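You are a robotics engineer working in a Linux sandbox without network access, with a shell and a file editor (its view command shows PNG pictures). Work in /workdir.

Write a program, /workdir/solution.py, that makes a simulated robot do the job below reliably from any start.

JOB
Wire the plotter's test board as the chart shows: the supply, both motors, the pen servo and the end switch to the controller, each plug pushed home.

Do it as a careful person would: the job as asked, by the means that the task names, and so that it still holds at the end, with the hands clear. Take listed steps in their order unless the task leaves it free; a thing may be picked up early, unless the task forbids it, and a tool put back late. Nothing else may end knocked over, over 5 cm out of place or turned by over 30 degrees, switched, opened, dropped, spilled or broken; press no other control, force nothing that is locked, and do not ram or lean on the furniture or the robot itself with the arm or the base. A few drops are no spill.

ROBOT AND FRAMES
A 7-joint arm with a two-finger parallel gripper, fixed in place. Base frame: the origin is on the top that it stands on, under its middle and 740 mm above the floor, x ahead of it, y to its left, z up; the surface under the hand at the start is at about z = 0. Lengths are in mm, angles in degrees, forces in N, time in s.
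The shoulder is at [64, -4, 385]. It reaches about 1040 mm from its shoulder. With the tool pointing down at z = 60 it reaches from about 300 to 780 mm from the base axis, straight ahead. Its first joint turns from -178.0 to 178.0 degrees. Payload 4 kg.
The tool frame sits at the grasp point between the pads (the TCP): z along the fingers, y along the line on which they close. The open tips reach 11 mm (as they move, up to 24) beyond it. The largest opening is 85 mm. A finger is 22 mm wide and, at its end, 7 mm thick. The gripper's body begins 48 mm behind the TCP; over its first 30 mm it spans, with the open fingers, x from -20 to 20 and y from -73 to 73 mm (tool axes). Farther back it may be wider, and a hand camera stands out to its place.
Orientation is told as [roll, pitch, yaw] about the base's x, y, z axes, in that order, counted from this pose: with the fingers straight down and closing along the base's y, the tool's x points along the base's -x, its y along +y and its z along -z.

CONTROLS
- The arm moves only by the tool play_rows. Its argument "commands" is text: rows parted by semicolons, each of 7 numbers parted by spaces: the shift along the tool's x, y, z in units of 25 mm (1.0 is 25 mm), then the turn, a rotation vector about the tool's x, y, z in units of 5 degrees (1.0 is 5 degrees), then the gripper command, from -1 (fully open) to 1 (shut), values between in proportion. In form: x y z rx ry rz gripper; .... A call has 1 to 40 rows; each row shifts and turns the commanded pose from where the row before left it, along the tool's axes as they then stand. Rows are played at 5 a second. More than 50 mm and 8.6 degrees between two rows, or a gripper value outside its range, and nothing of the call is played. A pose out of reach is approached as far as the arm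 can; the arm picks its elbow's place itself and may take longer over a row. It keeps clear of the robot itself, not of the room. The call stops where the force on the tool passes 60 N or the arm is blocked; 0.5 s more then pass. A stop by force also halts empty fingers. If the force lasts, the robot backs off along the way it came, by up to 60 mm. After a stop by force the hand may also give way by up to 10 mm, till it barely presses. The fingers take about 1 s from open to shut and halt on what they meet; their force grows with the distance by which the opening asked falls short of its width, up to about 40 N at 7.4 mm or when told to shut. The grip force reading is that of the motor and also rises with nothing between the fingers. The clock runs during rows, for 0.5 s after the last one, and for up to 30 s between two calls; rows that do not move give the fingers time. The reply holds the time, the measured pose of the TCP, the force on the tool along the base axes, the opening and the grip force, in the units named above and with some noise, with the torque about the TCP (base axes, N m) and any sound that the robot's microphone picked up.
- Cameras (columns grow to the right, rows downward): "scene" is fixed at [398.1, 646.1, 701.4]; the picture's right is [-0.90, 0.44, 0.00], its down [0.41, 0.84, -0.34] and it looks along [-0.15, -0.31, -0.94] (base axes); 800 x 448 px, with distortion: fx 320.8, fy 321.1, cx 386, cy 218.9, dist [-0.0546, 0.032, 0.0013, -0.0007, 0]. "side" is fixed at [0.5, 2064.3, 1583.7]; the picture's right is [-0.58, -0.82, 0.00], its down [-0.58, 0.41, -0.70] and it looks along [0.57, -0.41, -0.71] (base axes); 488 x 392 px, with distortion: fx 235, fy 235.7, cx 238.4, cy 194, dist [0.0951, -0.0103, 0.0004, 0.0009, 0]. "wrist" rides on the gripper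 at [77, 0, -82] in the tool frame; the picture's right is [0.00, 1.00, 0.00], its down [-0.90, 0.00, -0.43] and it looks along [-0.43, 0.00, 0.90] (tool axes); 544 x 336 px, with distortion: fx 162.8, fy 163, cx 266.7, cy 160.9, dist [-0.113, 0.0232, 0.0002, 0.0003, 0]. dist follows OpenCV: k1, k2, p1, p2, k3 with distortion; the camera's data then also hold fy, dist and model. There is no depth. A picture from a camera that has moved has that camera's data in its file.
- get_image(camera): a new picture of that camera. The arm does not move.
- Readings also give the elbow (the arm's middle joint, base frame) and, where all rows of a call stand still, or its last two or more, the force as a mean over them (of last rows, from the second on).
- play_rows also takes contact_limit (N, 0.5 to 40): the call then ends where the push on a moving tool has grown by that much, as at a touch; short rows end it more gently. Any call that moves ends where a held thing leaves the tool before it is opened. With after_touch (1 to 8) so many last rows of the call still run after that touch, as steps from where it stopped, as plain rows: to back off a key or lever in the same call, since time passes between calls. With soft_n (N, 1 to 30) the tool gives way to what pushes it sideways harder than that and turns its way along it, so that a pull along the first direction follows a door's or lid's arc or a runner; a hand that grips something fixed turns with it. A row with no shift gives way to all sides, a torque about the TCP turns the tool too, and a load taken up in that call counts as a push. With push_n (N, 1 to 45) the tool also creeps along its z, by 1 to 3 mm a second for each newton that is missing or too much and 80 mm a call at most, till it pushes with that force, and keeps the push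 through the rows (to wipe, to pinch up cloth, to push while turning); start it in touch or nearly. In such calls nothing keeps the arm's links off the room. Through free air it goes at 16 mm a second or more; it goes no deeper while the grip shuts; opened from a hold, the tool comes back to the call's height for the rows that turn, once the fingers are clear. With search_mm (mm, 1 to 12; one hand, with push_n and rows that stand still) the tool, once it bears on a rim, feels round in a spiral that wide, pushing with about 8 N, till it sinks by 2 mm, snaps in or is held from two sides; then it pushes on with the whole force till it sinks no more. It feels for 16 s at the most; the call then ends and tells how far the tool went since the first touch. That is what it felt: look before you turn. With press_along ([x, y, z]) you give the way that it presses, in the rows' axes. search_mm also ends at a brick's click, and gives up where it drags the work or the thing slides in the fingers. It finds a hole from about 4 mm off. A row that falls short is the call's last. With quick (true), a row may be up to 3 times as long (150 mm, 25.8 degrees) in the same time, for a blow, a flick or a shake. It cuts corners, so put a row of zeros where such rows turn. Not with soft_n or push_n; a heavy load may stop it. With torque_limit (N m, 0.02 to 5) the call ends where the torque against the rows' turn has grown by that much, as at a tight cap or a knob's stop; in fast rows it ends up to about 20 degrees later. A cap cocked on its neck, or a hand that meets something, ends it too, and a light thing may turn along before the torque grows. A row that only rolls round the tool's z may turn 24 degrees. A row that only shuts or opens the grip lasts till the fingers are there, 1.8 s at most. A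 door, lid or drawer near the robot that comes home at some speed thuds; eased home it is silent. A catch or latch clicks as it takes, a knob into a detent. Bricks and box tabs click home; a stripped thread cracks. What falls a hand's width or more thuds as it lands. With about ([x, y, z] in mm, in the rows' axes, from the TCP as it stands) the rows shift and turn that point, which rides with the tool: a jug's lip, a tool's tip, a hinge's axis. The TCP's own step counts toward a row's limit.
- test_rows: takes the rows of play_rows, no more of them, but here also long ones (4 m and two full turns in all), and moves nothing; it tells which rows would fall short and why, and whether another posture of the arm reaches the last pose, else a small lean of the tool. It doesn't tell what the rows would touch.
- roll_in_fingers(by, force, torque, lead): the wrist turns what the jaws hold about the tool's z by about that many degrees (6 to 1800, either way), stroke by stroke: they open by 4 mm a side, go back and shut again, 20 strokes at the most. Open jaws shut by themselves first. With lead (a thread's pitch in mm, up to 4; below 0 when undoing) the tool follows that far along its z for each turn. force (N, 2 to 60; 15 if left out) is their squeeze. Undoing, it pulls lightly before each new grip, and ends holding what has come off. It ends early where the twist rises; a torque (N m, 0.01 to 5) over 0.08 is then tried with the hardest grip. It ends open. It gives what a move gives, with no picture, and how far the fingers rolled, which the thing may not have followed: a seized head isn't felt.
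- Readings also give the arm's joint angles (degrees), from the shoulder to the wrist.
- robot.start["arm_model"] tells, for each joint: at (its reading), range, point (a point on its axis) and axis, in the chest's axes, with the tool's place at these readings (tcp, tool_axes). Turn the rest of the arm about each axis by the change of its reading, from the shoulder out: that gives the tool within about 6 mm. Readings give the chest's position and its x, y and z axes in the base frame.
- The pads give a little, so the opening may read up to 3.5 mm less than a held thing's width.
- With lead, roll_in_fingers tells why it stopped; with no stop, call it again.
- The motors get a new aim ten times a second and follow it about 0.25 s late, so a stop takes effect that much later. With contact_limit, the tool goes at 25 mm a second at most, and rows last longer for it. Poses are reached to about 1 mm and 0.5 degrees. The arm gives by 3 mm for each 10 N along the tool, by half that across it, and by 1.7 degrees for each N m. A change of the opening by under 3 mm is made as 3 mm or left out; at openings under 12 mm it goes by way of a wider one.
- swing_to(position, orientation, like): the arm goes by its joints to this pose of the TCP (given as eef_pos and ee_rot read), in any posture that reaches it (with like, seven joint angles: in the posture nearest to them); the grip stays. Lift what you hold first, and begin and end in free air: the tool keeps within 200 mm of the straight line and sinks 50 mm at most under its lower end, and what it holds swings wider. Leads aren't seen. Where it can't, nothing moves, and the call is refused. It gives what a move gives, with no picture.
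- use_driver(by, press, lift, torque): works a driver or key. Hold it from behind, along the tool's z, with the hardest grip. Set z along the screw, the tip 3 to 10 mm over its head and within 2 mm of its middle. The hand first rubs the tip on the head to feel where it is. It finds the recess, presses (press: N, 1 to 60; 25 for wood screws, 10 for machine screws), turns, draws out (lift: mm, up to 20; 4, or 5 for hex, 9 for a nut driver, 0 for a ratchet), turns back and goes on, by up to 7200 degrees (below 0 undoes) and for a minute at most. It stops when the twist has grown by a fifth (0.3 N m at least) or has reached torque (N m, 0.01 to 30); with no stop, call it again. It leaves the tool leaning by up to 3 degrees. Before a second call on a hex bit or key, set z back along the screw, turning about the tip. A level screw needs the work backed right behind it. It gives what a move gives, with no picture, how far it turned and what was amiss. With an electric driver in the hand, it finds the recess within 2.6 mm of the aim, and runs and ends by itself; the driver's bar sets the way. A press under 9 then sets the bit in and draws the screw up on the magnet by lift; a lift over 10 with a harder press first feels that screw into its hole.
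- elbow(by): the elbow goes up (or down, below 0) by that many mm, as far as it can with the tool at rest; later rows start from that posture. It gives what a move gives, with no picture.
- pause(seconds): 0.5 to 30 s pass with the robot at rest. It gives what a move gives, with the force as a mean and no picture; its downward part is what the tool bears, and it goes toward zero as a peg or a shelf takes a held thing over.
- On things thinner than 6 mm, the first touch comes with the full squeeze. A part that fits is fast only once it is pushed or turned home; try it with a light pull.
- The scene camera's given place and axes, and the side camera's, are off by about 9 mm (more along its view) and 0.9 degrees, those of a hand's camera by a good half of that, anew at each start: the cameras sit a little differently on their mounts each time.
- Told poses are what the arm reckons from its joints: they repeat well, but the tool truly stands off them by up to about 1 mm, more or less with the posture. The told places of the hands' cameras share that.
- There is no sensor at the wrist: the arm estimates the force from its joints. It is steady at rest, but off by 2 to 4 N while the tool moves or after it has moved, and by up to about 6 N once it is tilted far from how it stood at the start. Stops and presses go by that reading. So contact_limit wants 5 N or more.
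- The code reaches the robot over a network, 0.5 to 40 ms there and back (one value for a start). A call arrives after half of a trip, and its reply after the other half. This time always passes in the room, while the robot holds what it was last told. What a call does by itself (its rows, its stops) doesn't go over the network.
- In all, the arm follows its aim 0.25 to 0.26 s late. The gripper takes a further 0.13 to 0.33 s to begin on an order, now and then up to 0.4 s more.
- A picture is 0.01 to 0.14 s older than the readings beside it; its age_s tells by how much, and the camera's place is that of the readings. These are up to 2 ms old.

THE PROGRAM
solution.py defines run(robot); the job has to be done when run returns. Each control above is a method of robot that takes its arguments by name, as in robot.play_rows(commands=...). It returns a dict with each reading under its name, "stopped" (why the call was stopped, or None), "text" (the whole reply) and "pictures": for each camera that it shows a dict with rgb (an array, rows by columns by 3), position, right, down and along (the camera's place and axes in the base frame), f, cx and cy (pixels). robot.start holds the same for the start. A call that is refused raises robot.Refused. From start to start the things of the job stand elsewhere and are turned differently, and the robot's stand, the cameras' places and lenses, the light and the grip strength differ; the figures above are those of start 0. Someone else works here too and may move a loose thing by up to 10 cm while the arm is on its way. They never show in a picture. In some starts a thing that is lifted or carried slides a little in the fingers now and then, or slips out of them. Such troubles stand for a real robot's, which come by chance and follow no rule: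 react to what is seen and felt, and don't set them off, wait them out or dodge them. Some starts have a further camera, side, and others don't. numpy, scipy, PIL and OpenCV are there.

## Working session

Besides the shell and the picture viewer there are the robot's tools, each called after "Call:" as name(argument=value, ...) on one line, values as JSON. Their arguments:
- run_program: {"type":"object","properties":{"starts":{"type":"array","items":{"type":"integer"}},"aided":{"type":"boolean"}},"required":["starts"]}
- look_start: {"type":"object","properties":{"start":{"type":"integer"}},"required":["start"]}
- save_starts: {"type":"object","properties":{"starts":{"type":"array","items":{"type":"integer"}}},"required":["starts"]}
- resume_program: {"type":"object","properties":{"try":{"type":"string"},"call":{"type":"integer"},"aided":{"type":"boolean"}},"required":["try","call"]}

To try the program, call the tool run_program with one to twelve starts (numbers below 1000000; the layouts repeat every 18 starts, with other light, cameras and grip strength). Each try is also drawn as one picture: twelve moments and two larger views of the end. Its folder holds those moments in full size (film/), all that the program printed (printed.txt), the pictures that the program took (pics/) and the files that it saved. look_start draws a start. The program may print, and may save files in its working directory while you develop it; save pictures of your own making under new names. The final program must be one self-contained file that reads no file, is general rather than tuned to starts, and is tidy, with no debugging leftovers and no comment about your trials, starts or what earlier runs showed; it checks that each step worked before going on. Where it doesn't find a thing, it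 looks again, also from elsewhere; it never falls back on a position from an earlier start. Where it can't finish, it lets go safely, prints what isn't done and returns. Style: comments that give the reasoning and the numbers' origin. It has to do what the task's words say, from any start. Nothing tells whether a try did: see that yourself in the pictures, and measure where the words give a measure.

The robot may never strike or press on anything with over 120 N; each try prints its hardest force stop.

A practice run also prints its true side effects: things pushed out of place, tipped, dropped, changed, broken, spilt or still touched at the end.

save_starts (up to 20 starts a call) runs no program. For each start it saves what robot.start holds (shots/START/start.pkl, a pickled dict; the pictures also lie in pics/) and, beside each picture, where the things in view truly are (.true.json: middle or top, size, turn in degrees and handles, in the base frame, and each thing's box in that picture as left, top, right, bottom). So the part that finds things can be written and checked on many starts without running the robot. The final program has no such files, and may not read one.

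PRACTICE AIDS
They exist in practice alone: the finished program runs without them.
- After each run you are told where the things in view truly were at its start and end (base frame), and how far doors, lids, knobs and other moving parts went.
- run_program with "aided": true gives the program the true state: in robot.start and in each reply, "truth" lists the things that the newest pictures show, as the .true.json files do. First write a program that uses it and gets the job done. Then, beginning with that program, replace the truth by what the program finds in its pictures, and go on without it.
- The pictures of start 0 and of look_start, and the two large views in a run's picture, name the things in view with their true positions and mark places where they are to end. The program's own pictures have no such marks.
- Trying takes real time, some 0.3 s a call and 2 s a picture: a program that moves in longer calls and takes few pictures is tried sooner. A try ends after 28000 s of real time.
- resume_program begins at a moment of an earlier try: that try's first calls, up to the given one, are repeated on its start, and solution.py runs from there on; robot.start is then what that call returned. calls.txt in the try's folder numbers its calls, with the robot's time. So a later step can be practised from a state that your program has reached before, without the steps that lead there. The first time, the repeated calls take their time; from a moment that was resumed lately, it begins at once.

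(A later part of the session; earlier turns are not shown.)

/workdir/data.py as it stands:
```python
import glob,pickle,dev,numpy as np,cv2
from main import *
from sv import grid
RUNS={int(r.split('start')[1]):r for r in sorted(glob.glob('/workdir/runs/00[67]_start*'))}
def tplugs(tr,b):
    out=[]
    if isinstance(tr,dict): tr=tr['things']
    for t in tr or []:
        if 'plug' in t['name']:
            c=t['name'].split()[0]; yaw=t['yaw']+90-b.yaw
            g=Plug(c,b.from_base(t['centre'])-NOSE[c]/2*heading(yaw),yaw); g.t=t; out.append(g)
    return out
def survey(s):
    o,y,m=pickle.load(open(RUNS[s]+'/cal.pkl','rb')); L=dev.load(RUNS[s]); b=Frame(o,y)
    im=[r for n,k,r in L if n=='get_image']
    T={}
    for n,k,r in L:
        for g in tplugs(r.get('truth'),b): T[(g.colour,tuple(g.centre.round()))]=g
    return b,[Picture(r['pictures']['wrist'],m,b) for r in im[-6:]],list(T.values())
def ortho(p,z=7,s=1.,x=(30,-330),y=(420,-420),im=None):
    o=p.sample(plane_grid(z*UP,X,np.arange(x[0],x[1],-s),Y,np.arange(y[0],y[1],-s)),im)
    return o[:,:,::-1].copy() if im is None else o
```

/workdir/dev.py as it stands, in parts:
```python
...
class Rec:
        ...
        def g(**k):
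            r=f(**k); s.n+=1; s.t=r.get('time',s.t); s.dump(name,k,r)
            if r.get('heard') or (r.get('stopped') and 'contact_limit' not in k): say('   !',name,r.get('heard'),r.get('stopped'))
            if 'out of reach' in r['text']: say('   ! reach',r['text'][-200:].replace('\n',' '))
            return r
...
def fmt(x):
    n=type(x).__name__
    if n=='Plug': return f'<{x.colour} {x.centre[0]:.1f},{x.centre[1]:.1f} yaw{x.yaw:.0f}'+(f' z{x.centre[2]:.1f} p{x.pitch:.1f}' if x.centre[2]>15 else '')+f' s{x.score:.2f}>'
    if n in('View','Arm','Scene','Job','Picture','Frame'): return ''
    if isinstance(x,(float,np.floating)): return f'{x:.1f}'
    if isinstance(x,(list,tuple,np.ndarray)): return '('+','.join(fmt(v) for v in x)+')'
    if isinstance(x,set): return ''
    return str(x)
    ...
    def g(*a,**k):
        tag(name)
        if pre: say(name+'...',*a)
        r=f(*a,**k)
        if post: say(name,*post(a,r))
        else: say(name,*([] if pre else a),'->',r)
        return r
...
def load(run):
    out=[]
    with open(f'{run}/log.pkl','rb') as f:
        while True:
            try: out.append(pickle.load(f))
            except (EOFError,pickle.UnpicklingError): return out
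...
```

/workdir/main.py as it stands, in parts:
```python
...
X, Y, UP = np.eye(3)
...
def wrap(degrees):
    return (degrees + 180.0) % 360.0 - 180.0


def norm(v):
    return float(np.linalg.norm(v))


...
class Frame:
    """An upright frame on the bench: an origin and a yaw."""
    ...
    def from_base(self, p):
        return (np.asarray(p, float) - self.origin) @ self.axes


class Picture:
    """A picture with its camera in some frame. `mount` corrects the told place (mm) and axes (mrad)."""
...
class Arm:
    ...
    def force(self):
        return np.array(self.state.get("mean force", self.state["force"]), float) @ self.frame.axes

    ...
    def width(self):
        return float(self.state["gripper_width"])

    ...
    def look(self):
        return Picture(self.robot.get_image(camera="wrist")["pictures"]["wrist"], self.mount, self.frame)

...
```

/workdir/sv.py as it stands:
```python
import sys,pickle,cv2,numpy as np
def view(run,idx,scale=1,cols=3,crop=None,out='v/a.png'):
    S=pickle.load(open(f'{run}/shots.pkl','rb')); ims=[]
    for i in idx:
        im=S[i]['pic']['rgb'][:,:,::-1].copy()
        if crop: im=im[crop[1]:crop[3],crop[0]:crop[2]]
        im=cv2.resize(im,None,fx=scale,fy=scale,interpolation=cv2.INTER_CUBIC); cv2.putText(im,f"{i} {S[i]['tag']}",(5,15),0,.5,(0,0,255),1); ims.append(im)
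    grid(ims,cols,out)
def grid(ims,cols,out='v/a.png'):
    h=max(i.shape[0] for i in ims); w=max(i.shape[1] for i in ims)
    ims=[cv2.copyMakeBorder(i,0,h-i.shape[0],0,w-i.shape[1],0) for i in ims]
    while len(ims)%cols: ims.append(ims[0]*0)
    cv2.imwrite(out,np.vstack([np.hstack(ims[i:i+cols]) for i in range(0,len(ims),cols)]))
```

Call:
run_program(starts=[6,11,15,1,13,10], aided=true)

```text
start 6: the program ran to its end; ended at 619 s after 374 calls; force stops 0; side effects: none; picture: runs/009_start6/film.png
truly, at the start (base frame, mm): black lead middle [380.0, 438.0, 3.0]; black plug middle [436.0, 346.0, 7.0], turned -165.0 degrees; black plug middle [379.0, 330.0, 7.0], turned -165.0 degrees; red lead middle [802.0, 455.0, 3.0]; red plug middle [820.0, 349.0, 7.0], turned 173.0 degrees; red plug middle [760.0, 356.0, 7.0], turned 173.0 degrees; blue lead middle [229.0, 456.0, 3.0]; blue plug middle [286.0, 364.0, 7.0], turned -164.0 degrees; blue plug middle [229.0, 348.0, 7.0], turned -164.0 degrees; orange lead middle [651.0, 486.0, 3.0]; orange plug middle [668.0, 380.0, 7.0], turned 173.0 degrees; orange plug middle [608.0, 387.0, 7.0], turned 173.0 degrees; green lead middle [557.0, 472.0, 3.0]; green plug middle [517.0, 372.0, 7.0], turned 142.0 degrees; green plug middle [470.0, 409.0, 7.0], turned 142.0 degrees
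truly, at the end (base frame, mm): black lead middle [403.0, 530.0, 3.0]; black plug middle [356.0, 427.0, 7.0], turned 142.0 degrees; black plug middle [355.0, 455.0, 7.0], turned 170.0 degrees; red lead middle [802.0, 455.0, 3.0]; red plug middle [820.0, 349.0, 7.0], turned 173.0 degrees; red plug middle [760.0, 356.0, 7.0], turned 173.0 degrees; blue lead middle [215.0, 524.0, 3.0]; blue plug middle [286.0, 450.0, 7.0], turned -165.0 degrees; blue plug middle [197.0, 401.0, 7.0], turned -178.0 degrees; orange lead middle [651.0, 486.0, 3.0]; orange plug middle [668.0, 380.0, 7.0], turned 173.0 degrees; orange plug middle [608.0, 387.0, 7.0], turned 173.0 degrees; green lead middle [274.0, 420.0, 21.0]; green plug middle [417.0, 397.0, 8.0], turned -136.0 degrees; green plug middle [205.0, 292.0, 42.0], turned 180.0 degrees; wiring chart middle [376.0, 47.0, 133.0], turned 175.0 degrees
Not done: no plug is home in supply, motor A, controller POWER, controller A, controller B, controller PEN, controller STOP, motor B, pen servo.
real 897

start 11: the program ran to its end; ended at 413 s after 281 calls; force stops 0; side effects: none; picture: runs/009_start11/film.png
truly, at the start (base frame, mm): black lead middle [312.0, 472.0, 3.0]; black plug middle [343.0, 368.0, 7.0], turned 180.0 degrees; black plug middle [283.0, 368.0, 7.0], turned 180.0 degrees; red lead middle [668.0, 524.0, 3.0]; red plug middle [708.0, 423.0, 7.0], turned -175.0 degrees; red plug middle [648.0, 418.0, 7.0], turned -175.0 degrees; blue lead middle [198.0, 462.0, 3.0]; blue plug middle [194.0, 354.0, 7.0], turned 161.0 degrees; blue plug middle [137.0, 374.0, 7.0], turned 161.0 degrees; orange lead middle [575.0, 526.0, 3.0]; orange plug middle [583.0, 419.0, 7.0], turned 168.0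 degrees; orange plug middle [524.0, 431.0, 7.0], turned 168.0 degrees; green lead middle [436.0, 468.0, 3.0]; green plug middle [481.0, 370.0, 7.0], turned -172.0 degrees; green plug middle [422.0, 361.0, 7.0], turned -172.0 degrees; wiring chart middle [390.0, 18.0, 133.0], turned 179.0 degrees
truly, at the end (base frame, mm): black lead middle [300.0, 556.0, 2.0]; black plug middle [315.0, 453.0, 7.0], turned 172.0 degrees; black plug middle [269.0, 453.0, 7.0], turned 176.0 degrees; red lead middle [668.0, 524.0, 3.0]; red plug middle [708.0, 423.0, 7.0], turned -175.0 degrees; red plug middle [648.0, 418.0, 7.0], turned -175.0 degrees; blue lead middle [135.0, 508.0, 3.0]; blue plug middle [189.0, 427.0, 7.0], turned -170.0 degrees; blue plug middle [138.0, 392.0, 7.0], turned -168.0 degrees; orange lead middle [293.0, 468.0, 6.0]; orange plug middle [415.0, 406.0, 7.0], turned -125.0 degrees; orange plug middle [240.0, 356.0, 7.0], turned 180.0 degrees; green lead middle [263.0, 376.0, 22.0]; green plug middle [370.0, 292.0, 42.0], turned -180.0 degrees; green plug middle [155.0, 292.0, 42.0], turned 180.0 degrees; wiring chart middle [390.0, 18.0, 133.0], turned 179.0 degrees
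Not done: no plug is home in supply, motor A, controller POWER, controller A, controller B, controller PEN, motor B, pen servo.
real 558

start 15: the program ran to its end; ended at 478 s after 320 calls; force stops 0; side effects: none; picture: runs/009_start15/film.png
truly, at the start (base frame, mm): black lead middle [437.0, -310.0, 3.0]; black plug middle [347.0, -336.0, 7.0], turned 110.0 degrees; black plug middle [327.0, -280.0, 7.0], turned 110.0 degrees; red lead middle [557.0, -706.0, 2.0]; red plug middle [474.0, -776.0, 7.0], turned 114.0 degrees; red plug middle [450.0, -721.0, 7.0], turned 114.0 degrees; blue lead middle [581.0, -233.0, -1.0]; blue plug middle [487.0, -285.0, 7.0], turned 102.0 degrees; blue plug middle [474.0, -226.0, 7.0], turned 102.0 degrees; orange lead middle [461.0, -668.0, 3.0]; orange plug middle [354.0, -695.0, 7.0], turned 83.0 degrees; orange plug middle [362.0, -636.0, 7.0], turned 83.0 degrees; green lead middle [470.0, -462.0, 3.0]; green plug middle [391.0, -535.0, 7.0], turned 116.0 degrees; green plug middle [364.0, -482.0, 7.0], turned 116.0 degrees
truly, at the end (base frame, mm): black lead middle [537.0, -384.0, 3.0]; black plug middle [451.0, -351.0, 7.0], turned 73.0 degrees; black plug middle [457.0, -311.0, 7.0], turned 83.0 degrees; red lead middle [557.0, -706.0, 2.0]; red plug middle [474.0, -776.0, 7.0], turned 114.0 degrees; red plug middle [450.0, -721.0, 7.0], turned 114.0 degrees; blue lead middle [387.0, -421.0, 22.0]; blue plug middle [292.0, -500.0, 42.0], turned 90.0 degrees; blue plug middle [292.0, -345.0, 42.0], turned 90.0 degrees; orange lead middle [462.0, -333.0, 4.0]; orange plug middle [425.0, -474.0, 7.0], turned 155.0 degrees; orange plug middle [346.0, -282.0, 7.0], turned 87.0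 degrees; green lead middle [376.0, -313.0, 20.0]; green plug middle [292.0, -420.0, 42.0], turned 90.0 degrees; green plug middle [292.0, -205.0, 41.0], turned 90.0 degrees; wiring chart middle [9.0, -476.0, 133.0], turned 93.0 degrees
Not done: no plug is home in supply, motor A, controller POWER, controller A, controller PEN, pen servo.
real 684

start 1: the program ran to its end; ended at 448 s after 310 calls; force stops 0; side effects: none; picture: runs/009_start1/film.png
truly, at the start (base frame, mm): black lead middle [400.0, 105.0, 3.0]; black plug middle [382.0, -2.0, 7.0], turned 154.0 degrees; black plug middle [328.0, 24.0, 7.0], turned 154.0 degrees; red lead middle [776.0, -313.0, 3.0]; red plug middle [689.0, -377.0, 7.0], turned 110.0 degrees; red plug middle [669.0, -320.0, 7.0], turned 110.0 degrees; blue lead middle [351.0, 179.0, 3.0]; blue plug middle [274.0, 104.0, 7.0], turned 118.0 degrees; blue plug middle [246.0, 157.0, 7.0], turned 118.0 degrees; orange lead middle [552.0, -66.0, 3.0]; orange plug middle [555.0, -174.0, 7.0], turned 165.0 degrees; orange plug middle [497.0, -159.0, 7.0], turned 165.0 degrees; green lead middle [488.0, -9.0, 3.0]; green plug middle [455.0, -111.0, 7.0], turned 146.0 degrees; green plug middle [405.0, -78.0, 7.0], turned 146.0 degrees; wiring chart middle [282.0, -373.0, 133.0], turned 139.0 degrees
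truly, at the end (base frame, mm): black lead middle [459.0, 196.0, 1.0]; black plug middle [432.0, 111.0, 7.0], turned 129.0 degrees; black plug middle [362.0, 121.0, 7.0], turned 137.0 degrees; red lead middle [624.0, -76.0, 3.0]; red plug middle [601.0, -199.0, 7.0], turned 159.0 degrees; red plug middle [518.0, -107.0, 7.0], turned 133.0 degrees; blue lead middle [336.0, 233.0, 3.0]; blue plug middle [298.0, 146.0, 7.0], turned 134.0 degrees; blue plug middle [248.0, 159.0, 7.0], turned 138.0 degrees; orange lead middle [483.0, 128.0, 7.0]; orange plug middle [439.0, 36.0, 7.0], turned 142.0 degrees; orange plug middle [433.0, 44.0, 20.0], turned 142.0 degrees; green lead middle [346.0, 46.0, 24.0]; green plug middle [362.0, -90.0, 42.0], turned 135.0 degrees; green plug middle [210.0, 62.0, 42.0], turned 135.0 degrees; wiring chart middle [282.0, -373.0, 133.0], turned 139.0 degrees
Not done: no plug is home in supply, motor A, controller POWER, controller A, controller B, controller PEN, motor B, pen servo.
real 608

start 13: the program ran to its end; ended at 459 s after 311 calls; force stops 0; side effects: none; picture: runs/009_start13/film.png
truly, at the start (base frame, mm): black lead middle [457.0, 107.0, 4.0]; black plug middle [434.0, 9.0, 7.0], turned 147.0 degrees; black plug middle [382.0, 23.0, 7.0], turned 151.0 degrees; red lead middle [763.0, -134.0, 3.0]; red plug middle [714.0, -230.0, 7.0], turned 137.0 degrees; red plug middle [670.0, -189.0, 7.0], turned 137.0 degrees; blue lead middle [423.0, 104.0, 4.0]; blue plug middle [327.0, 60.0, 7.0], turned 99.0 degrees; blue plug middle [315.0, 118.0, 7.0], turned 100.0 degrees; orange lead middle [641.0, -34.0, 5.0]; orange plug middle [625.0, -140.0, 7.0], turned 156.0 degrees; orange plug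 middle [570.0, -116.0, 7.0], turned 153.0 degrees; green lead middle [604.0, -1.0, 3.0]; green plug middle [524.0, -74.0, 7.0], turned 117.0 degrees; green plug middle [499.0, -19.0, 7.0], turned 115.0 degrees
truly, at the end (base frame, mm): black lead middle [516.0, 196.0, 2.0]; black plug middle [421.0, 139.0, 7.0], turned 103.0 degrees; black plug middle [419.0, 177.0, 7.0], turned 121.0 degrees; red lead middle [763.0, -134.0, 3.0]; red plug middle [714.0, -230.0, 7.0], turned 137.0 degrees; red plug middle [670.0, -189.0, 7.0], turned 137.0 degrees; blue lead middle [378.0, 269.0, 3.0]; blue plug middle [351.0, 178.0, 7.0], turned 138.0 degrees; blue plug middle [297.0, 185.0, 7.0], turned 147.0 degrees; orange lead middle [436.0, 85.0, 13.0]; orange plug middle [496.0, -35.0, 7.0], turned 165.0 degrees; orange plug middle [295.0, 47.0, 42.0], turned 135.0 degrees; green lead middle [382.0, 80.0, 21.0]; green plug middle [397.0, -55.0, 42.0], turned 135.0 degrees; green plug middle [246.0, 97.0, 41.0], turned 135.0 degrees; wiring chart middle [347.0, -375.0, 133.0], turned 130.0 degrees
Not done: no plug is home in supply, motor A, controller POWER, controller A, controller B, controller PEN, motor B.
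real 647

start 10: the program ran to its end; ended at 739 s after 476 calls; force stops 0; side effects: none; picture: runs/009_start10/film.png
truly, at the start (base frame, mm): black lead middle [534.0, -364.0, 3.0]; black plug middle [431.0, -395.0, 7.0], turned 90.0 degrees; black plug middle [430.0, -335.0, 7.0], turned 90.0 degrees; red lead middle [446.0, -581.0, 3.0]; red plug middle [379.0, -665.0, 7.0], turned 125.0 degrees; red plug middle [344.0, -616.0, 7.0], turned 125.0 degrees; blue lead middle [517.0, -144.0, 3.0]; blue plug middle [422.0, -195.0, 7.0], turned 102.0 degrees; blue plug middle [410.0, -136.0, 7.0], turned 102.0 degrees; orange lead middle [489.0, -476.0, 3.0]; orange plug middle [404.0, -543.0, 7.0], turned 112.0 degrees; orange plug middle [382.0, -488.0, 7.0], turned 112.0 degrees; green lead middle [459.0, -366.0, 9.0]; green plug middle [362.0, -410.0, 7.0], turned 96.0 degrees; green plug middle [355.0, -351.0, 7.0], turned 96.0 degrees
truly, at the end (base frame, mm): black lead middle [590.0, -266.0, -5.0]; black plug middle [523.0, -348.0, 7.0], turned 116.0 degrees; black plug middle [470.0, -256.0, 11.0], turned 98.0 degrees; red lead middle [446.0, -581.0, 3.0]; red plug middle [379.0, -665.0, 7.0], turned 125.0 degrees; red plug middle [344.0, -616.0, 7.0], turned 125.0 degrees; blue lead middle [387.0, -323.0, 23.0]; blue plug middle [292.0, -400.0, 42.0], turned 90.0 degrees; blue plug middle [292.0, -245.0, 42.0], turned 90.0 degrees; orange lead middle [474.0, -198.0, 7.0]; orange plug middle [365.0, -190.0, 7.0], turned 85.0 degrees; orange plug middle [470.0, -305.0, 9.0], turned 171.0 degrees; green lead middle [375.0, -209.0, 24.0]; green plug middle [292.0, -320.0, 42.0], turned 90.0 degrees; green plug middle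 [292.0, -105.0, 42.0], turned 89.0 degrees; wiring chart middle [37.0, -451.0, 133.0], turned 79.0 degrees
Not done: no plug is home in supply, motor A, controller POWER, controller A, controller PEN, pen servo.
real 1078
```

```bash
cd /workdir; cat runs/009_start6/trace.txt | cut -c1-170 | grep -v __init__ | head -120
```

```text
[15 19s] locate_board (499.4,282.8,0.6) -90.0 (5.2,1.2,-0.4,-3.7,3.9,5.3)
[20 27s] order (green,orange,blue,red,black)
[20 27s] choose (<blue -85.0,-215.5 yaw15 s0.75>,None,(-85.0,-215.5,6.5),(green,orange))
[22 31s] hover_over (0,0,0) <blue -85.0,-214.5 yaw16 s0.92>
[26 36s] touch_down -0.3
[30 42s] pick (23.0,-16.0) (blue,(0,0,0),(-1.8,0.0,18.9)) w 16.1
[30 42s] spot_for <blue -175.0,-217.0 yaw0 s0.00>
[34 48s] touch_down 2.2
[36 51s] put_down True
[36 51s] act True
[41 57s] order (green,orange,blue,red,black)
[41 57s] choose (<blue -99.2,-273.5 yaw22 s0.78>,None,(-99.2,-273.5,6.5),(green,orange))
[43 63s] hover_over (0,0,0) <blue -99.0,-272.8 yaw24 s0.91>
[47 68s] touch_down -0.3
[51 75s] pick (23.0,-30.0) (blue,(0,0,0),(-2.0,0.0,18.7)) w 16.1
[51 75s] spot_for <blue -112.0,-308.0 yaw0 s0.00>
[55 81s] touch_down 2.2
[57 84s] put_down True
[57 84s] act True
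[62 90s] order (green,orange,blue,red,black)
[62 90s] choose (<blue -161.8,-209.0 yaw40 s0.82>,None,(-161.8,-209.0,6.5),(green,orange))
[64 96s] hover_over (0,0,0) <blue -162.2,-208.2 yaw40 s0.91>
[68 101s] touch_down -0.1
[72 107s] pick (23.0,-30.0) (blue,(0,0,0),(-1.5,0.0,17.8)) w 16.1
[72 107s] spot_for <blue -175.0,-217.0 yaw0 s0.00>
[76 114s] touch_down 1.8
[78 117s] put_down True
[78 117s] act True
[83 123s] order (green,orange,blue,red,black)
[83 123s] choose (<black -67.2,-66.0 yaw15 s0.76>,None,(-67.2,-66.0,6.5),(green,orange,blue,red))
[85 127s] hover_over (0,0,0) <black -67.5,-64.8 yaw15 s0.91>
[89 133s] touch_down 0.3
[93 138s] pick (28.0,0.0) (black,(0,0,0),(-2.5,-0.0,18.7)) w 16.1
[93 138s] spot_for <black -189.0,-42.0 yaw0 s0.00>
[97 144s] touch_down 0.9
[99 147s] put_down True
[99 147s] act True
[104 154s] order (green,orange,blue,red,black)
[104 154s] choose (<black -106.5,-116.5 yaw16 s0.75>,None,(-106.5,-116.5,6.5),(green,orange,blue,red))
[106 160s] hover_over (0,0,0) <black -106.5,-116.0 yaw15 s0.90>
[110 166s] touch_down -0.4
[114 171s] pick (28.0,0.0) (black,(0,0,0),(-1.9,-0.0,19.0)) w 16.1
[114 171s] spot_for <black -189.0,-119.0 yaw0 s0.00>
[118 177s] touch_down 0.1
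[120 180s] put_down True
[120 180s] act True
[125 186s] order (green,orange,blue,red,black)
[125 186s] choose (<green -129.8,-28.2 yaw-40 s0.75>,end switch,None,())
[127 191s] hover_over (0,0,0) <green -128.8,-27.9 yaw-38 s0.90>
[131 197s] touch_down 0.6
[135 202s] pick (28.0,0.0) (green,(0,0,0),(-1.9,-0.0,18.7)) w 16.1
[138 207s] fit_held <green -35.2,-295.2 yaw0 z42.3 p-3.1 s0.77> shift (-2.4,0.3,-0.0)
[144 215s]    ! play_rows snap None
[145 217s] push_home True x (6.6,0.4,-0.4)
[145 217s] insert end switch True
[147 220s] act True
[152 226s] order (green,orange,blue,red,black)
[152 226s] choose (<green -101.2,-111.8 yaw56 s0.73>,controller STOP,None,())
[154 231s] hover_over (0,0,0) <green -101.5,-111.2 yaw55 s0.90>
[158 237s] touch_down -0.7
[162 242s] pick (28.0,0.0) (green,(0,0,0),(-1.9,0.0,19.3)) w 16.1
[165 246s] fit_held <green -33.3,-80.5 yaw0 z42.0 p0.2 s0.81> shift (0.6,0.2,-0.0)
[173 256s] push_home False x (3.7,0.0,0.3)
[175 271s]    ! play_rows None stopped in row 3: it sank and bears again, or is held from two sides; the commanded pose is now the measured one
[182 281s] push_home False x (6.5,-0.1,-0.4)
[183 283s] insert controller STOP False
[183 283s] spot_for <green -112.0,-77.0 yaw0 s0.00>
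[188 290s] touch_down 2.5
[190 293s] put_down True
[190 293s] act False
[195 300s] order (green,orange,blue,red,black)
[195 300s] choose (<green -86.8,-105.8 yaw38 s0.74>,controller STOP,None,())
[197 304s] hover_over (0,0,0) <green -87.0,-105.2 yaw38 s0.90>
[201 310s] touch_down 1.3
[205 315s] pick (23.0,0.0) (green,(0,0,0),(-1.4,0.0,18.2)) w 16.1
[208 319s] fit_held <green -34.0,-80.6 yaw0 z42.9 p0.0 s0.78> shift (-0.0,0.2,0.0)
[216 330s] push_home False x (2.5,0.2,0.9)
[228 362s] push_home False x (10.9,-0.9,8.3)
[229 365s] insert controller STOP False
[229 365s] spot_for <green -112.0,-77.0 yaw0 s0.00>
[234 372s] touch_down 10.0
[236 375s] put_down True
[236 375s] act False
[241 381s] order (green,orange,blue,red,black)
[241 381s] choose (<green -116.8,-79.2 yaw44 s0.77>,controller STOP,None,())
[243 385s] hover_over (0,0,0) <green -116.5,-78.8 yaw45 s0.90>
[247 391s] touch_down -0.2
[251 396s] pick (23.0,-16.0) (green,(0,0,0),(-1.8,0.0,18.3)) w 16.1
[254 400s] fit_held <green -33.7,-81.0 yaw0 z43.0 p2.3 s0.82> shift (0.0,0.0,0.0)
[262 411s] push_home False x (2.2,-0.1,1.5)
[272 441s] push_home False x (8.2,-0.7,1.6)
[273 443s] insert controller STOP False
[273 443s] spot_for <green -112.0,-77.0 yaw0 s0.00>
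[278 450s] touch_down 3.6
[280 453s] put_down True
[280 453s] act False
[285 460s] order (green,orange,blue,red,black)
[285 460s] choose (<green -117.0,-84.5 yaw47 s0.76>,controller STOP,None,())
[287 465s] hover_over (0,0,0) <green -117.8,-84.0 yaw48 s0.89>
[291 470s] touch_down -0.4
[295 475s] pick (28.0,0.0) (green,(0,0,0),(-1.8,-0.0,18.2)) w 16.1
[298 479s] fit_held <green -33.5,-80.8 yaw0 z42.5 p2.0 s0.83> shift (0.8,0.0,0.0)
[306 490s] push_home False x (3.1,0.1,1.1)
[318 523s] push_home False x (11.9,-0.2,3.6)
[319 525s] insert controller STOP False
[319 525s] spot_for <green -112.0,-77.0 yaw0 s0.00>
[324 532s] touch_down 6.0
[326 535s] put_down True
[326 535s] act False
[331 541s] order (green,orange,blue,red,black)
[331 541s] choose (<green -118.0,-79.2 yaw46 s0.78>,controller STOP,None,())
[333 547s] hover_over (0,0,0) <green -118.2,-78.8 yaw46 s0.91>
[337 553s] touch_down 0.4
[341 558s] pick (23.0,0.0) (green,(0,0,0),(-2.1,-0.0,17.9)) w 16.1
[344 562s] fit_held <green -33.9,-80.2 yaw0 z41.9 p-0.3 s0.82> shift (-0.0,0.1,0.0)
[352 573s] push_home False x (2.7,0.2,1.1)
[363 604s] push_home False x (11.5,-0.1,3.9)
[364 606s] insert controller STOP False
[364 606s] spot_for <green -112.0,-77.0 yaw0 s0.00>
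[369 613s] touch_down 5.1
```

```bash
cd /workdir && cat > rv.py <<'EOF'
import dev,numpy as np,cv2,sys
from main import *
from sv import grid
from data import tplugs,ortho
class Run:
    def __init__(s,run):
        run=run if '/' in run else 'runs/'+run
        L=dev.load(run); s.calls=[]; tag=None; st=None
        cal=next(k for n,k,r in L if n=='tag' and k['name']=='cal'); s.b=Frame(cal['o'],cal['y']); s.m=cal['m']
        for n,k,r in L:
            if n=='tag': tag=k['name']; continue
            if 'eef_pos' in r: st=r
            s.calls.append(dict(i=len(s.calls),name=n,k=k,r=r,st=st,tag=tag))
    def pic(s,i): return Picture(s.calls[i]['r']['pictures']['wrist'],s.m,s.b)
    def pics(s,tag=None,lo=0,hi=9999): return [c['i'] for c in s.calls if c['name']=='get_image' and (tag is None or c['tag']==tag) and lo<=c['i']<=hi]
    def p(s,i): return s.b.from_base(s.calls[i]['st']['eef_pos'])
    def truth(s,i): return tplugs(s.calls[i]['r'].get('truth'),s.b)
    def near(s,i):
        T=s.truth(i); return min(T,key=lambda g:norm(g.centre-s.p(i)+19*UP)) if T else None
    def log(s,lo,hi):
        for c in s.calls[lo:hi+1]:
            if c['name']=='get_image': continue
            r=c['r']; g=s.near(c['i'])
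            print(c['i'],c['tag'],dev.fmt(s.p(c['i'])),dev.fmt([r['ee_rot'][0],r['ee_rot'][1],wrap(r['ee_rot'][2]-s.b.yaw)]),'F',dev.fmt(np.array(r.get('mean force',r['force']))@s.b.axes),r['gripper_width'],g and (dev.fmt(g.centre),g.t['tilt'],g.t['foot_top_z'],round(g.yaw)),r.get('heard') or '',(r['stopped'] or '')[:30])
def show(items,cols=4,scale=1,crop=None,out='v/a.png'):
    ims=[]
    for R,i in items:
        im=R.calls[i]['r']['pictures']['wrist']['rgb'][:,:,::-1].copy()
        if crop: im=im[crop[1]:crop[3],crop[0]:crop[2]]
        im=cv2.resize(im,None,fx=scale,fy=scale,interpolation=cv2.INTER_CUBIC)
        cv2.putText(im,f"{i} {R.calls[i]['tag']}",(5,15),0,.5,(255,0,255),1); ims.append(im)
    grid(ims,cols,out)
def scenes(R,lo=0,hi=9999,cols=4,s=1.7,out='v/a.png',every=1):
    I=R.pics('__init__',lo,hi); ims=[]
    for a,c in list(zip(I[::2],I[1::2]))[::every]:
        P=sorted([R.pic(a),R.pic(c)],key=lambda p:-p.place[1]); A,C=[ortho(p,s=s,x=(50,-330),y=(400,-400)) for p in P]; w=A.shape[1]//2
        im=np.hstack([A[:,:w],C[:,w:]]); cv2.putText(im,str(c),(5,im.shape[0]-40),0,.6,(255,0,255),2); ims.append(im)
    grid(ims,cols,out)
EOF
for s in 11 15 1 13 10; do echo == $s; grep -E "fit_held|push_home|insert|!" runs/009_start$s/trace.txt | cut -c1-110 | awk '{printf "%s | ",$0; if ($3=="insert") print ""}' | sed 's/\[[0-9]* [0-9]*s\] push_home//g; s/\[[0-9]* [0-9]*s\] *! play_rows//g;s/None stopped in row 3: it sank and bears again.*is now/SANK/' | cut -c1-220; done
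python3 - <<'EOF'
from rv import *
R=Run('009_start6'); R.log(163,183)
EOF
```

```text
== 11
[116 176s] fit_held <green -36.8,-295.2 yaw-0 z43.5 p-6.1 s0.78> shift (-1.4,0.5,-0.0) |  snap None |  True x (6.8,0.5,-0.4) | [124 187s] insert end switch True | 
[144 216s] fit_held <green -36.1,-79.3 yaw-0 z42.6 p0.0 s0.80> shift (-0.8,0.4,0.0) |  snap None |  True x (7.9,-0.0,-0.4) | [151 225s] insert controller STOP True | 
[171 255s] fit_held <orange -35.4,-225.8 yaw-0 z42.8 p-11.6 s0.93> shift (-0.6,0.4,-0.0) | [171 255s] insert pen servo False | 
[196 291s] fit_held <orange -35.4,-224.3 yaw-0 z41.8 p-13.5 s0.93> shift (-0.6,0.5,0.0) | [196 291s] insert pen servo False | 
[221 327s] fit_held <orange -35.2,-225.0 yaw-0 z41.8 p-12.1 s0.93> shift (-0.6,0.5,-0.0) | [221 327s] insert pen servo False | 
[246 362s] fit_held <orange -35.9,-224.2 yaw0 z43.2 p-11.0 s0.92> shift (-0.8,0.6,0.0) | [246 362s] insert pen servo False | 
[271 399s] fit_held <orange -35.3,-224.5 yaw0 z42.4 p-11.4 s0.94> shift (-0.2,0.5,0.0) | [271 399s] insert pen servo False | 
== 15
[96 146s] fit_held <green -35.0,-295.9 yaw0 z42.7 p-3.5 s0.80> shift (-1.2,0.2,0.0) |  snap None |  True x (7.4,0.2,-0.6) | [103 155s] insert end switch True | 
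[123 184s] fit_held <green -34.4,-81.2 yaw0 z42.4 p0.3 s0.79> shift (0.2,0.2,-0.0) |  snap None |  True x (7.4,0.4,-0.4) | [130 194s] insert controller STOP True | 
[150 224s] fit_held <blue -35.9,-1.0 yaw0 z41.5 p-4.3 s0.88> shift (-0.8,0.2,0.0) |  snap None |  True x (7.1,-0.1,-0.1) | [158 235s] insert controller B True | 
[178 264s] fit_held <blue -35.7,-155.5 yaw-0 z43.3 p-3.5 s0.88> shift (-2.0,0.3,0.0) |  False x (0.0,-0.0,-0.9) |  snap None |  True x (7.4,-0.1,-0.6) | [190 296s] insert motor B True | 
[210 325s] fit_held <orange -36.2,-226.6 yaw0 z43.0 p-10.3 s0.93> shift (-0.8,0.3,0.0) | [210 325s] insert pen servo False | 
[235 362s] fit_held <orange -34.5,-225.5 yaw-0 z41.2 p-10.8 s0.94> shift (-0.8,0.3,0.0) | [235 362s] insert pen servo False | 
[260 397s] fit_held <orange -34.8,-225.2 yaw-0 z42.8 p-12.8 s0.94> shift (-0.8,0.4,0.0) | [260 397s] insert pen servo False | 
[285 431s] fit_held <orange -35.3,-226.2 yaw-0 z42.1 p-13.5 s0.93> shift (-0.8,0.3,0.0) | [285 431s] insert pen servo False | 
[310 464s] fit_held <orange -34.3,-226.3 yaw-0 z42.1 p-13.5 s0.94> shift (-0.6,0.4,0.0) | [310 464s] insert pen servo False | 
== 1
[96 146s] fit_held <green -34.6,-293.8 yaw0 z40.6 p-4.7 s0.88> shift (3.2,1.0,0.0) |  snap None |  True x (11.9,0.1,-0.0) | [106 160s] insert end switch True | 
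[126 188s] fit_held <green -35.0,-79.5 yaw0 z40.7 p-7.2 s0.90> shift (1.6,1.0,0.0) |  snap None |  True x (10.5,0.6,-0.2) | [134 199s] insert controller STOP True | 
[175 260s] fit_held <orange -35.0,-224.9 yaw-0 z41.3 p-9.8 s0.90> shift (2.4,1.0,-0.0) | [175 260s] insert pen servo False | 
[200 295s] fit_held <red -34.9,41.3 yaw-0 z40.9 p-10.5 s0.95> shift (2.0,1.1,0.0) | [200 295s] insert controller A False | 
[225 330s] fit_held <red -34.4,40.8 yaw0 z41.2 p-11.3 s0.95> shift (2.0,1.0,-0.0) | [225 330s] insert controller A False | 
[250 364s] fit_held <red -34.6,40.5 yaw-0 z41.9 p-11.6 s0.96> shift (1.8,1.0,0.0) | [250 364s] insert controller A False | 
[275 401s] fit_held <red -33.2,40.7 yaw-0 z41.4 p-11.1 s0.95> shift (2.8,1.0,0.0) | [275 401s] insert controller A False | 
[300 435s] fit_held <red -34.5,41.5 yaw-0 z41.5 p-10.9 s0.95> shift (2.2,1.0,-0.0) | [300 435s] insert controller A False | 
== 13
[117 182s] fit_held <green -33.6,-294.9 yaw0 z42.5 p-5.1 s0.82> shift (-1.2,0.5,-0.0) |  snap None |  True x (8.0,0.6,-0.9) | [126 195s] insert end switch True | 
[146 224s] fit_held <green -33.9,-80.7 yaw0 z42.0 p1.4 s0.85> shift (-0.2,0.4,-0.0) |  snap None |  True x (7.5,0.6,-0.5) | [153 234s] insert controller STOP True | 
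[173 264s] fit_held <orange -36.3,-224.9 yaw-0 z42.6 p-7.2 s0.91> shift (-0.8,0.4,-0.0) |  snap None |  True x (7.9,0.5,-0.4) | [181 275s] insert pen servo True | 
[201 304s] fit_held <orange -34.8,-40.8 yaw0 z42.3 p-13.4 s0.93> shift (-0.8,0.3,0.0) | [201 304s] insert controller PEN False | 
[226 340s] fit_held <orange -35.0,-40.9 yaw0 z41.9 p-14.6 s0.95> shift (-0.6,0.5,0.0) | [226 340s] insert controller PEN False | 
[251 375s] fit_held <orange -35.3,-39.8 yaw0 z42.4 p-14.0 s0.94> shift (-0.8,0.4,0.0) | [251 375s] insert controller PEN False | 
[276 410s] fit_held <orange -34.8,-39.7 yaw0 z42.7 p-13.0 s0.95> shift (-1.0,0.7,0.0) | [276 410s] insert controller PEN False | 
[301 445s] fit_held <orange -34.4,-40.5 yaw-0 z42.7 p-12.0 s0.94> shift (-1.0,0.6,0.0) | [301 445s] insert controller PEN False | 
== 10
[95 154s] fit_held <green -35.8,-294.0 yaw0 z42.5 p3.5 s0.79> shift (-0.6,1.0,0.0) |  snap None |  True x (9.3,0.8,0.1) | [104 167s] insert end switch True | 
[124 196s] fit_held <green -35.6,-79.3 yaw0 z43.2 p9.1 s0.80> shift (-0.0,1.0,0.0) | [124 196s] insert controller STOP False | 
 thud None | [149 233s] fit_held <green -35.1,-78.8 yaw0 z43.0 p10.7 s0.66> shift (0.6,1.1,0.0) | [149 233s] insert controller STOP False | 
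[174 269s] fit_held <green -35.2,-79.0 yaw0 z42.3 p8.6 s0.78> shift (-0.6,1.2,-0.0) | [174 269s] insert controller STOP False | 
 thud None | [199 304s] fit_held <green -33.6,-79.1 yaw0 z42.2 p6.1 s0.77> shift (1.6,1.3,-0.0) |  False x (3.6,1.1,1.2) |  None stopped in row 3: it sank and bears again, or is held from two sides; the comma |  False x 
[243 372s] fit_held <green -34.4,-79.6 yaw-0 z42.7 p5.9 s0.79> shift (0.4,1.2,0.0) |  False x (4.6,1.0,0.2) |  snap None |  True x (9.5,-0.3,-0.4) | [257 406s] insert controller STOP True | 
[319 499s] fit_held <blue -36.1,0.4 yaw-0 z42.3 p1.8 s0.86> shift (-1.2,1.0,-0.0) |  snap None |  True x (7.5,0.1,-0.1) | [326 509s] insert controller B True | 
[346 538s] fit_held <blue -35.9,-154.8 yaw-0 z43.9 p3.6 s0.84> shift (-1.2,1.1,0.0) |  snap None |  True x (9.0,0.6,-0.4) | [353 548s] insert motor B True | 
[394 609s] fit_held <orange -35.8,-225.0 yaw0 z42.6 p-10.7 s0.93> shift (-0.2,1.2,-0.0) | [394 609s] insert pen servo False | 
[466 725s] fit_held <orange -35.9,-224.1 yaw0 z42.7 p-9.6 s0.93> shift (-0.4,1.4,-0.0) | [466 725s] insert pen servo False | 
163 insert (-44.4,-79.9,105.3) (-0.2,0.0,0.5) F (-2.0,-1.3,0.4) 16.1 ('(-42.1,-79.5,86.4)', 86, [79.0, 95.0], 1)  
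164 insert (-36.2,-80.0,61.5) (-0.3,0.2,0.0) F (0.1,-0.7,-1.9) 16.1 ('(-34.1,-80.4,42.4)', 86, [35.0, 51.0], 0)  
166 fit_held (-27.9,-78.9,61.8) (0.1,-0.2,0.0) F (-0.5,-1.2,-0.9) 16.1 ('(-25.1,-79.4,42.4)', 86, [35.0, 51.0], 0)  
167 fit_held (-27.6,-79.7,61.4) (0.0,0.3,0.0) F (-0.5,-1.1,-0.5) 16.1 ('(-25.1,-79.4,42.4)', 85, [35.0, 51.0], 0)  
168 fit_held (-27.4,-79.6,61.4) (0.1,-0.2,0.0) F (0.2,-0.6,-0.1) 16.1 ('(-25.1,-79.4,42.4)', 86, [35.0, 51.0], 0)  
169 push_home (-27.5,-79.6,61.5) (0.1,-0.2,0.0) F (0.2,-0.6,-0.1) 16.1 ('(-25.1,-79.4,42.4)', 86, [35.0, 51.0], 0)  
170 push_home (-20.4,-79.7,61.9) (0.2,0.9,0.3) F (-12.6,-1.1,-4.0) 16.1 ('(-18.1,-79.4,43.4)', 85, [35.0, 52.0], 0)  
171 push_home (-19.7,-79.7,62.3) (0.1,1.2,0.5) F (-16.3,-1.6,-4.2) 16.1 ('(-18.1,-79.5,43.4)', 84, [35.0, 52.0], 1)  
172 push_home (-19.3,-79.7,62.4) (0.1,1.5,0.6) F (-18.8,-1.9,-3.3) 16.1 ('(-17.1,-79.5,43.4)', 84, [35.0, 52.0], 1)  
173 push_home (-19.7,-79.4,61.9) (-0.1,0.2,0.0) F (-3.7,-1.6,-0.3) 16.1 ('(-17.1,-79.4,42.4)', 85, [35.0, 51.0], 0)  
174 push_home (-25.3,-79.3,61.7) (-0.1,0.1,0.0) F (0.7,-1.4,1.3) 16.1 ('(-23.1,-79.4,42.4)', 86, [35.0, 51.0], 0)  
175 push_home (-19.6,-79.3,62.1) (-0.6,1.6,0.4) F (-8.2,0.2,0.9) 16.1 ('(-18.1,-79.4,43.4)', 84, [35.0, 52.0], 0)  stopped in row 3: it sank and 
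176 push_home (-19.6,-79.3,62.1) (-0.6,1.6,0.3) F (-0.8,-1.6,-0.1) 16.1 ('(-18.1,-79.4,43.4)', 84, [35.0, 52.0], 0)  
177 push_home (-19.9,-79.4,61.8) (0.3,0.7,0.0) F (-9.1,-0.7,-1.8) 16.1 ('(-18.1,-79.4,42.4)', 85, [35.0, 51.0], 0)  
178 push_home (-19.7,-79.5,61.9) (0.4,1.0,0.1) F (-13.9,0.2,-3.0) 16.1 ('(-18.1,-79.4,42.4)', 85, [35.0, 52.0], 0)  
179 push_home (-19.3,-79.6,62.0) (0.4,1.3,0.3) F (-18.2,-0.1,-4.2) 16.1 ('(-17.1,-79.4,43.4)', 85, [35.0, 52.0], 0)  
180 push_home (-18.9,-79.8,61.9) (0.5,1.6,0.4) F (-21.4,0.7,-5.3) 16.1 ('(-17.1,-79.4,43.4)', 84, [35.0, 52.0], 0)  
181 push_home (-18.4,-79.9,62.2) (0.6,2.0,0.6) F (-25.5,1.1,-6.7) 16.1 ('(-17.1,-79.5,43.4)', 84, [35.0, 52.0], 1)  
182 push_home (-16.9,-79.4,61.7) (0.0,-0.2,-0.1) F (0.5,0.5,1.8) 16.1 ('(-15.1,-79.4,42.4)', 85, [35.0, 51.0], 0)  
183 push_home (-36.6,-79.8,61.1) (-0.1,0.0,-0.1) F (0.1,-1.0,1.1) 16.1 ('(-35.1,-79.4,41.4)', 85, [34.0, 50.0], 0)  
```

```bash
cd /workdir && cat > tilt.py <<'EOF'
from rv import *
for run in sys.argv[1:]:
    R=Run(run); print('==',run)
    for i in R.pics('insert'):
        h=max(R.pics('hover_over',0,i)); gr=[c['i'] for c in R.calls[h:i] if c['name']=='play_rows' and c['st']['gripper_width']<20]
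        if not gr: continue
        a=gr[0]; out=[]
        for j in (a-1,a,a+2,i-2,i):
            g=R.near(j); out.append(f"{g.t['tilt']}/{g.t['foot_top_z'][1]-g.t['foot_top_z'][0]:.0f}" if g else '-')
        g0,g1=R.near(a),R.near(i)
        print(i,g1.colour,' '.join(out),'lying',g0.t['foot_top_z'],'yaw',round(g0.yaw),'dz',round(g0.centre[2]-R.p(a)[2],1),round(g1.centre[2]-R.p(i)[2],1),end=' || ')
        print()
EOF
python3 tilt.py 009_start6 009_start10 009_start15 009_start1 | cut -c1-100
```

```text
== 009_start6
138 green 90/13 90/13 90/13 90/13 90/13 lying [0.0, 13.0] yaw -38 dz -18.8 -19.2 || 
165 green 85/16 85/16 85/16 86/16 86/16 lying [-1.0, 15.0] yaw 55 dz -19.4 -19.1 || 
208 green 83/17 83/17 83/17 83/17 83/17 lying [-1.0, 16.0] yaw 38 dz -17.3 -17.5 || 
254 green 79/20 79/20 79/19 79/19 79/19 lying [-2.0, 18.0] yaw 45 dz -17.4 -17.6 || 
298 green 78/20 79/20 79/20 79/20 79/20 lying [-2.0, 18.0] yaw 48 dz -17.3 -16.9 || 
344 green 78/20 78/20 79/20 79/19 79/19 lying [-2.0, 18.0] yaw 46 dz -17.0 -17.5 || 
== 009_start10
95 green 90/13 90/13 90/14 90/13 90/14 lying [0.0, 13.0] yaw 5 dz -17.9 -18.7 || 
124 green 80/21 79/19 79/20 79/20 79/20 lying [-1.0, 18.0] yaw 71 dz -16.5 -17.0 || 
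149 green 75/21 75/21 75/21 76/21 75/21 lying [-2.0, 19.0] yaw 30 dz -16.6 -17.2 || 
174 green 78/20 78/20 78/19 78/20 78/20 lying [-2.0, 18.0] yaw 40 dz -16.8 -16.3 || 
199 green 78/20 78/20 78/20 78/20 78/20 lying [-1.0, 19.0] yaw 23 dz -16.2 -16.9 || 
243 green 84/17 84/17 85/17 84/17 84/17 lying [-1.0, 16.0] yaw 29 dz -18.2 -18.1 || 
319 blue 90/13 90/13 90/13 90/13 90/13 lying [0.0, 13.0] yaw 5 dz -17.7 -18.2 || 
346 blue 90/13 90/13 90/13 90/13 90/13 lying [0.0, 13.0] yaw -80 dz -18.2 -18.2 || 
394 orange 90/13 90/13 90/13 91/14 91/13 lying [0.0, 13.0] yaw 22 dz -18.0 -17.9 || 
466 orange 90/13 90/13 90/13 90/14 90/13 lying [0.0, 13.0] yaw 17 dz -18.0 -18.9 || 
== 009_start15
96 green 90/13 90/13 93/15 95/16 96/16 lying [0.0, 13.0] yaw -20 dz -17.9 -18.8 || 
123 green 90/13 90/13 90/13 90/14 90/13 lying [0.0, 13.0] yaw 59 dz -18.7 -19.7 || 
150 blue 90/13 90/13 90/13 90/13 90/13 lying [0.0, 13.0] yaw 18 dz -18.1 -19.1 || 
178 blue 90/13 90/13 90/13 93/15 94/16 lying [0.0, 13.0] yaw -87 dz -17.9 -18.4 || 
210 orange 90/13 90/13 91/13 91/14 91/13 lying [0.0, 13.0] yaw -7 dz -17.9 -18.4 || 
235 orange 90/13 90/13 90/13 90/13 90/13 lying [0.0, 13.0] yaw -1 dz -17.8 -18.2 || 
260 orange 88/14 88/14 90/13 90/13 90/14 lying [0.0, 14.0] yaw -4 dz -18.2 -18.3 || 
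285 orange 88/14 87/14 87/14 87/15 88/15 lying [0.0, 14.0] yaw -4 dz -18.1 -17.7 || 
310 orange 87/14 87/14 87/15 87/15 87/15 lying [0.0, 14.0] yaw -3 dz -18.0 -18.7 || 
== 009_start1
96 green 90/13 90/13 90/13 90/13 90/13 lying [0.0, 13.0] yaw 10 dz -19.5 -20.0 || 
126 green 90/13 90/13 90/14 90/13 90/14 lying [0.0, 13.0] yaw 47 dz -17.6 -18.0 || 
175 orange 90/13 90/13 90/13 90/13 90/13 lying [0.0, 13.0] yaw 29 dz -20.0 -20.0 || 
200 red 90/13 90/13 90/13 90/13 90/13 lying [0.0, 13.0] yaw -25 dz -17.8 -18.2 || 
225 red 90/13 90/13 90/13 90/13 90/13 lying [0.0, 13.0] yaw 3 dz -18.4 -19.1 || 
250 red 90/13 90/13 90/13 93/15 93/15 lying [0.0, 13.0] yaw -2 dz -18.2 -18.6 || 
275 red 90/13 90/13 90/13 90/13 90/13 lying [0.0, 13.0] yaw -3 dz -18.3 -17.9 || 
300 red 90/13 90/13 93/15 93/15 93/15 lying [0.0, 13.0] yaw -2 dz -17.9 -19.0 || 
```

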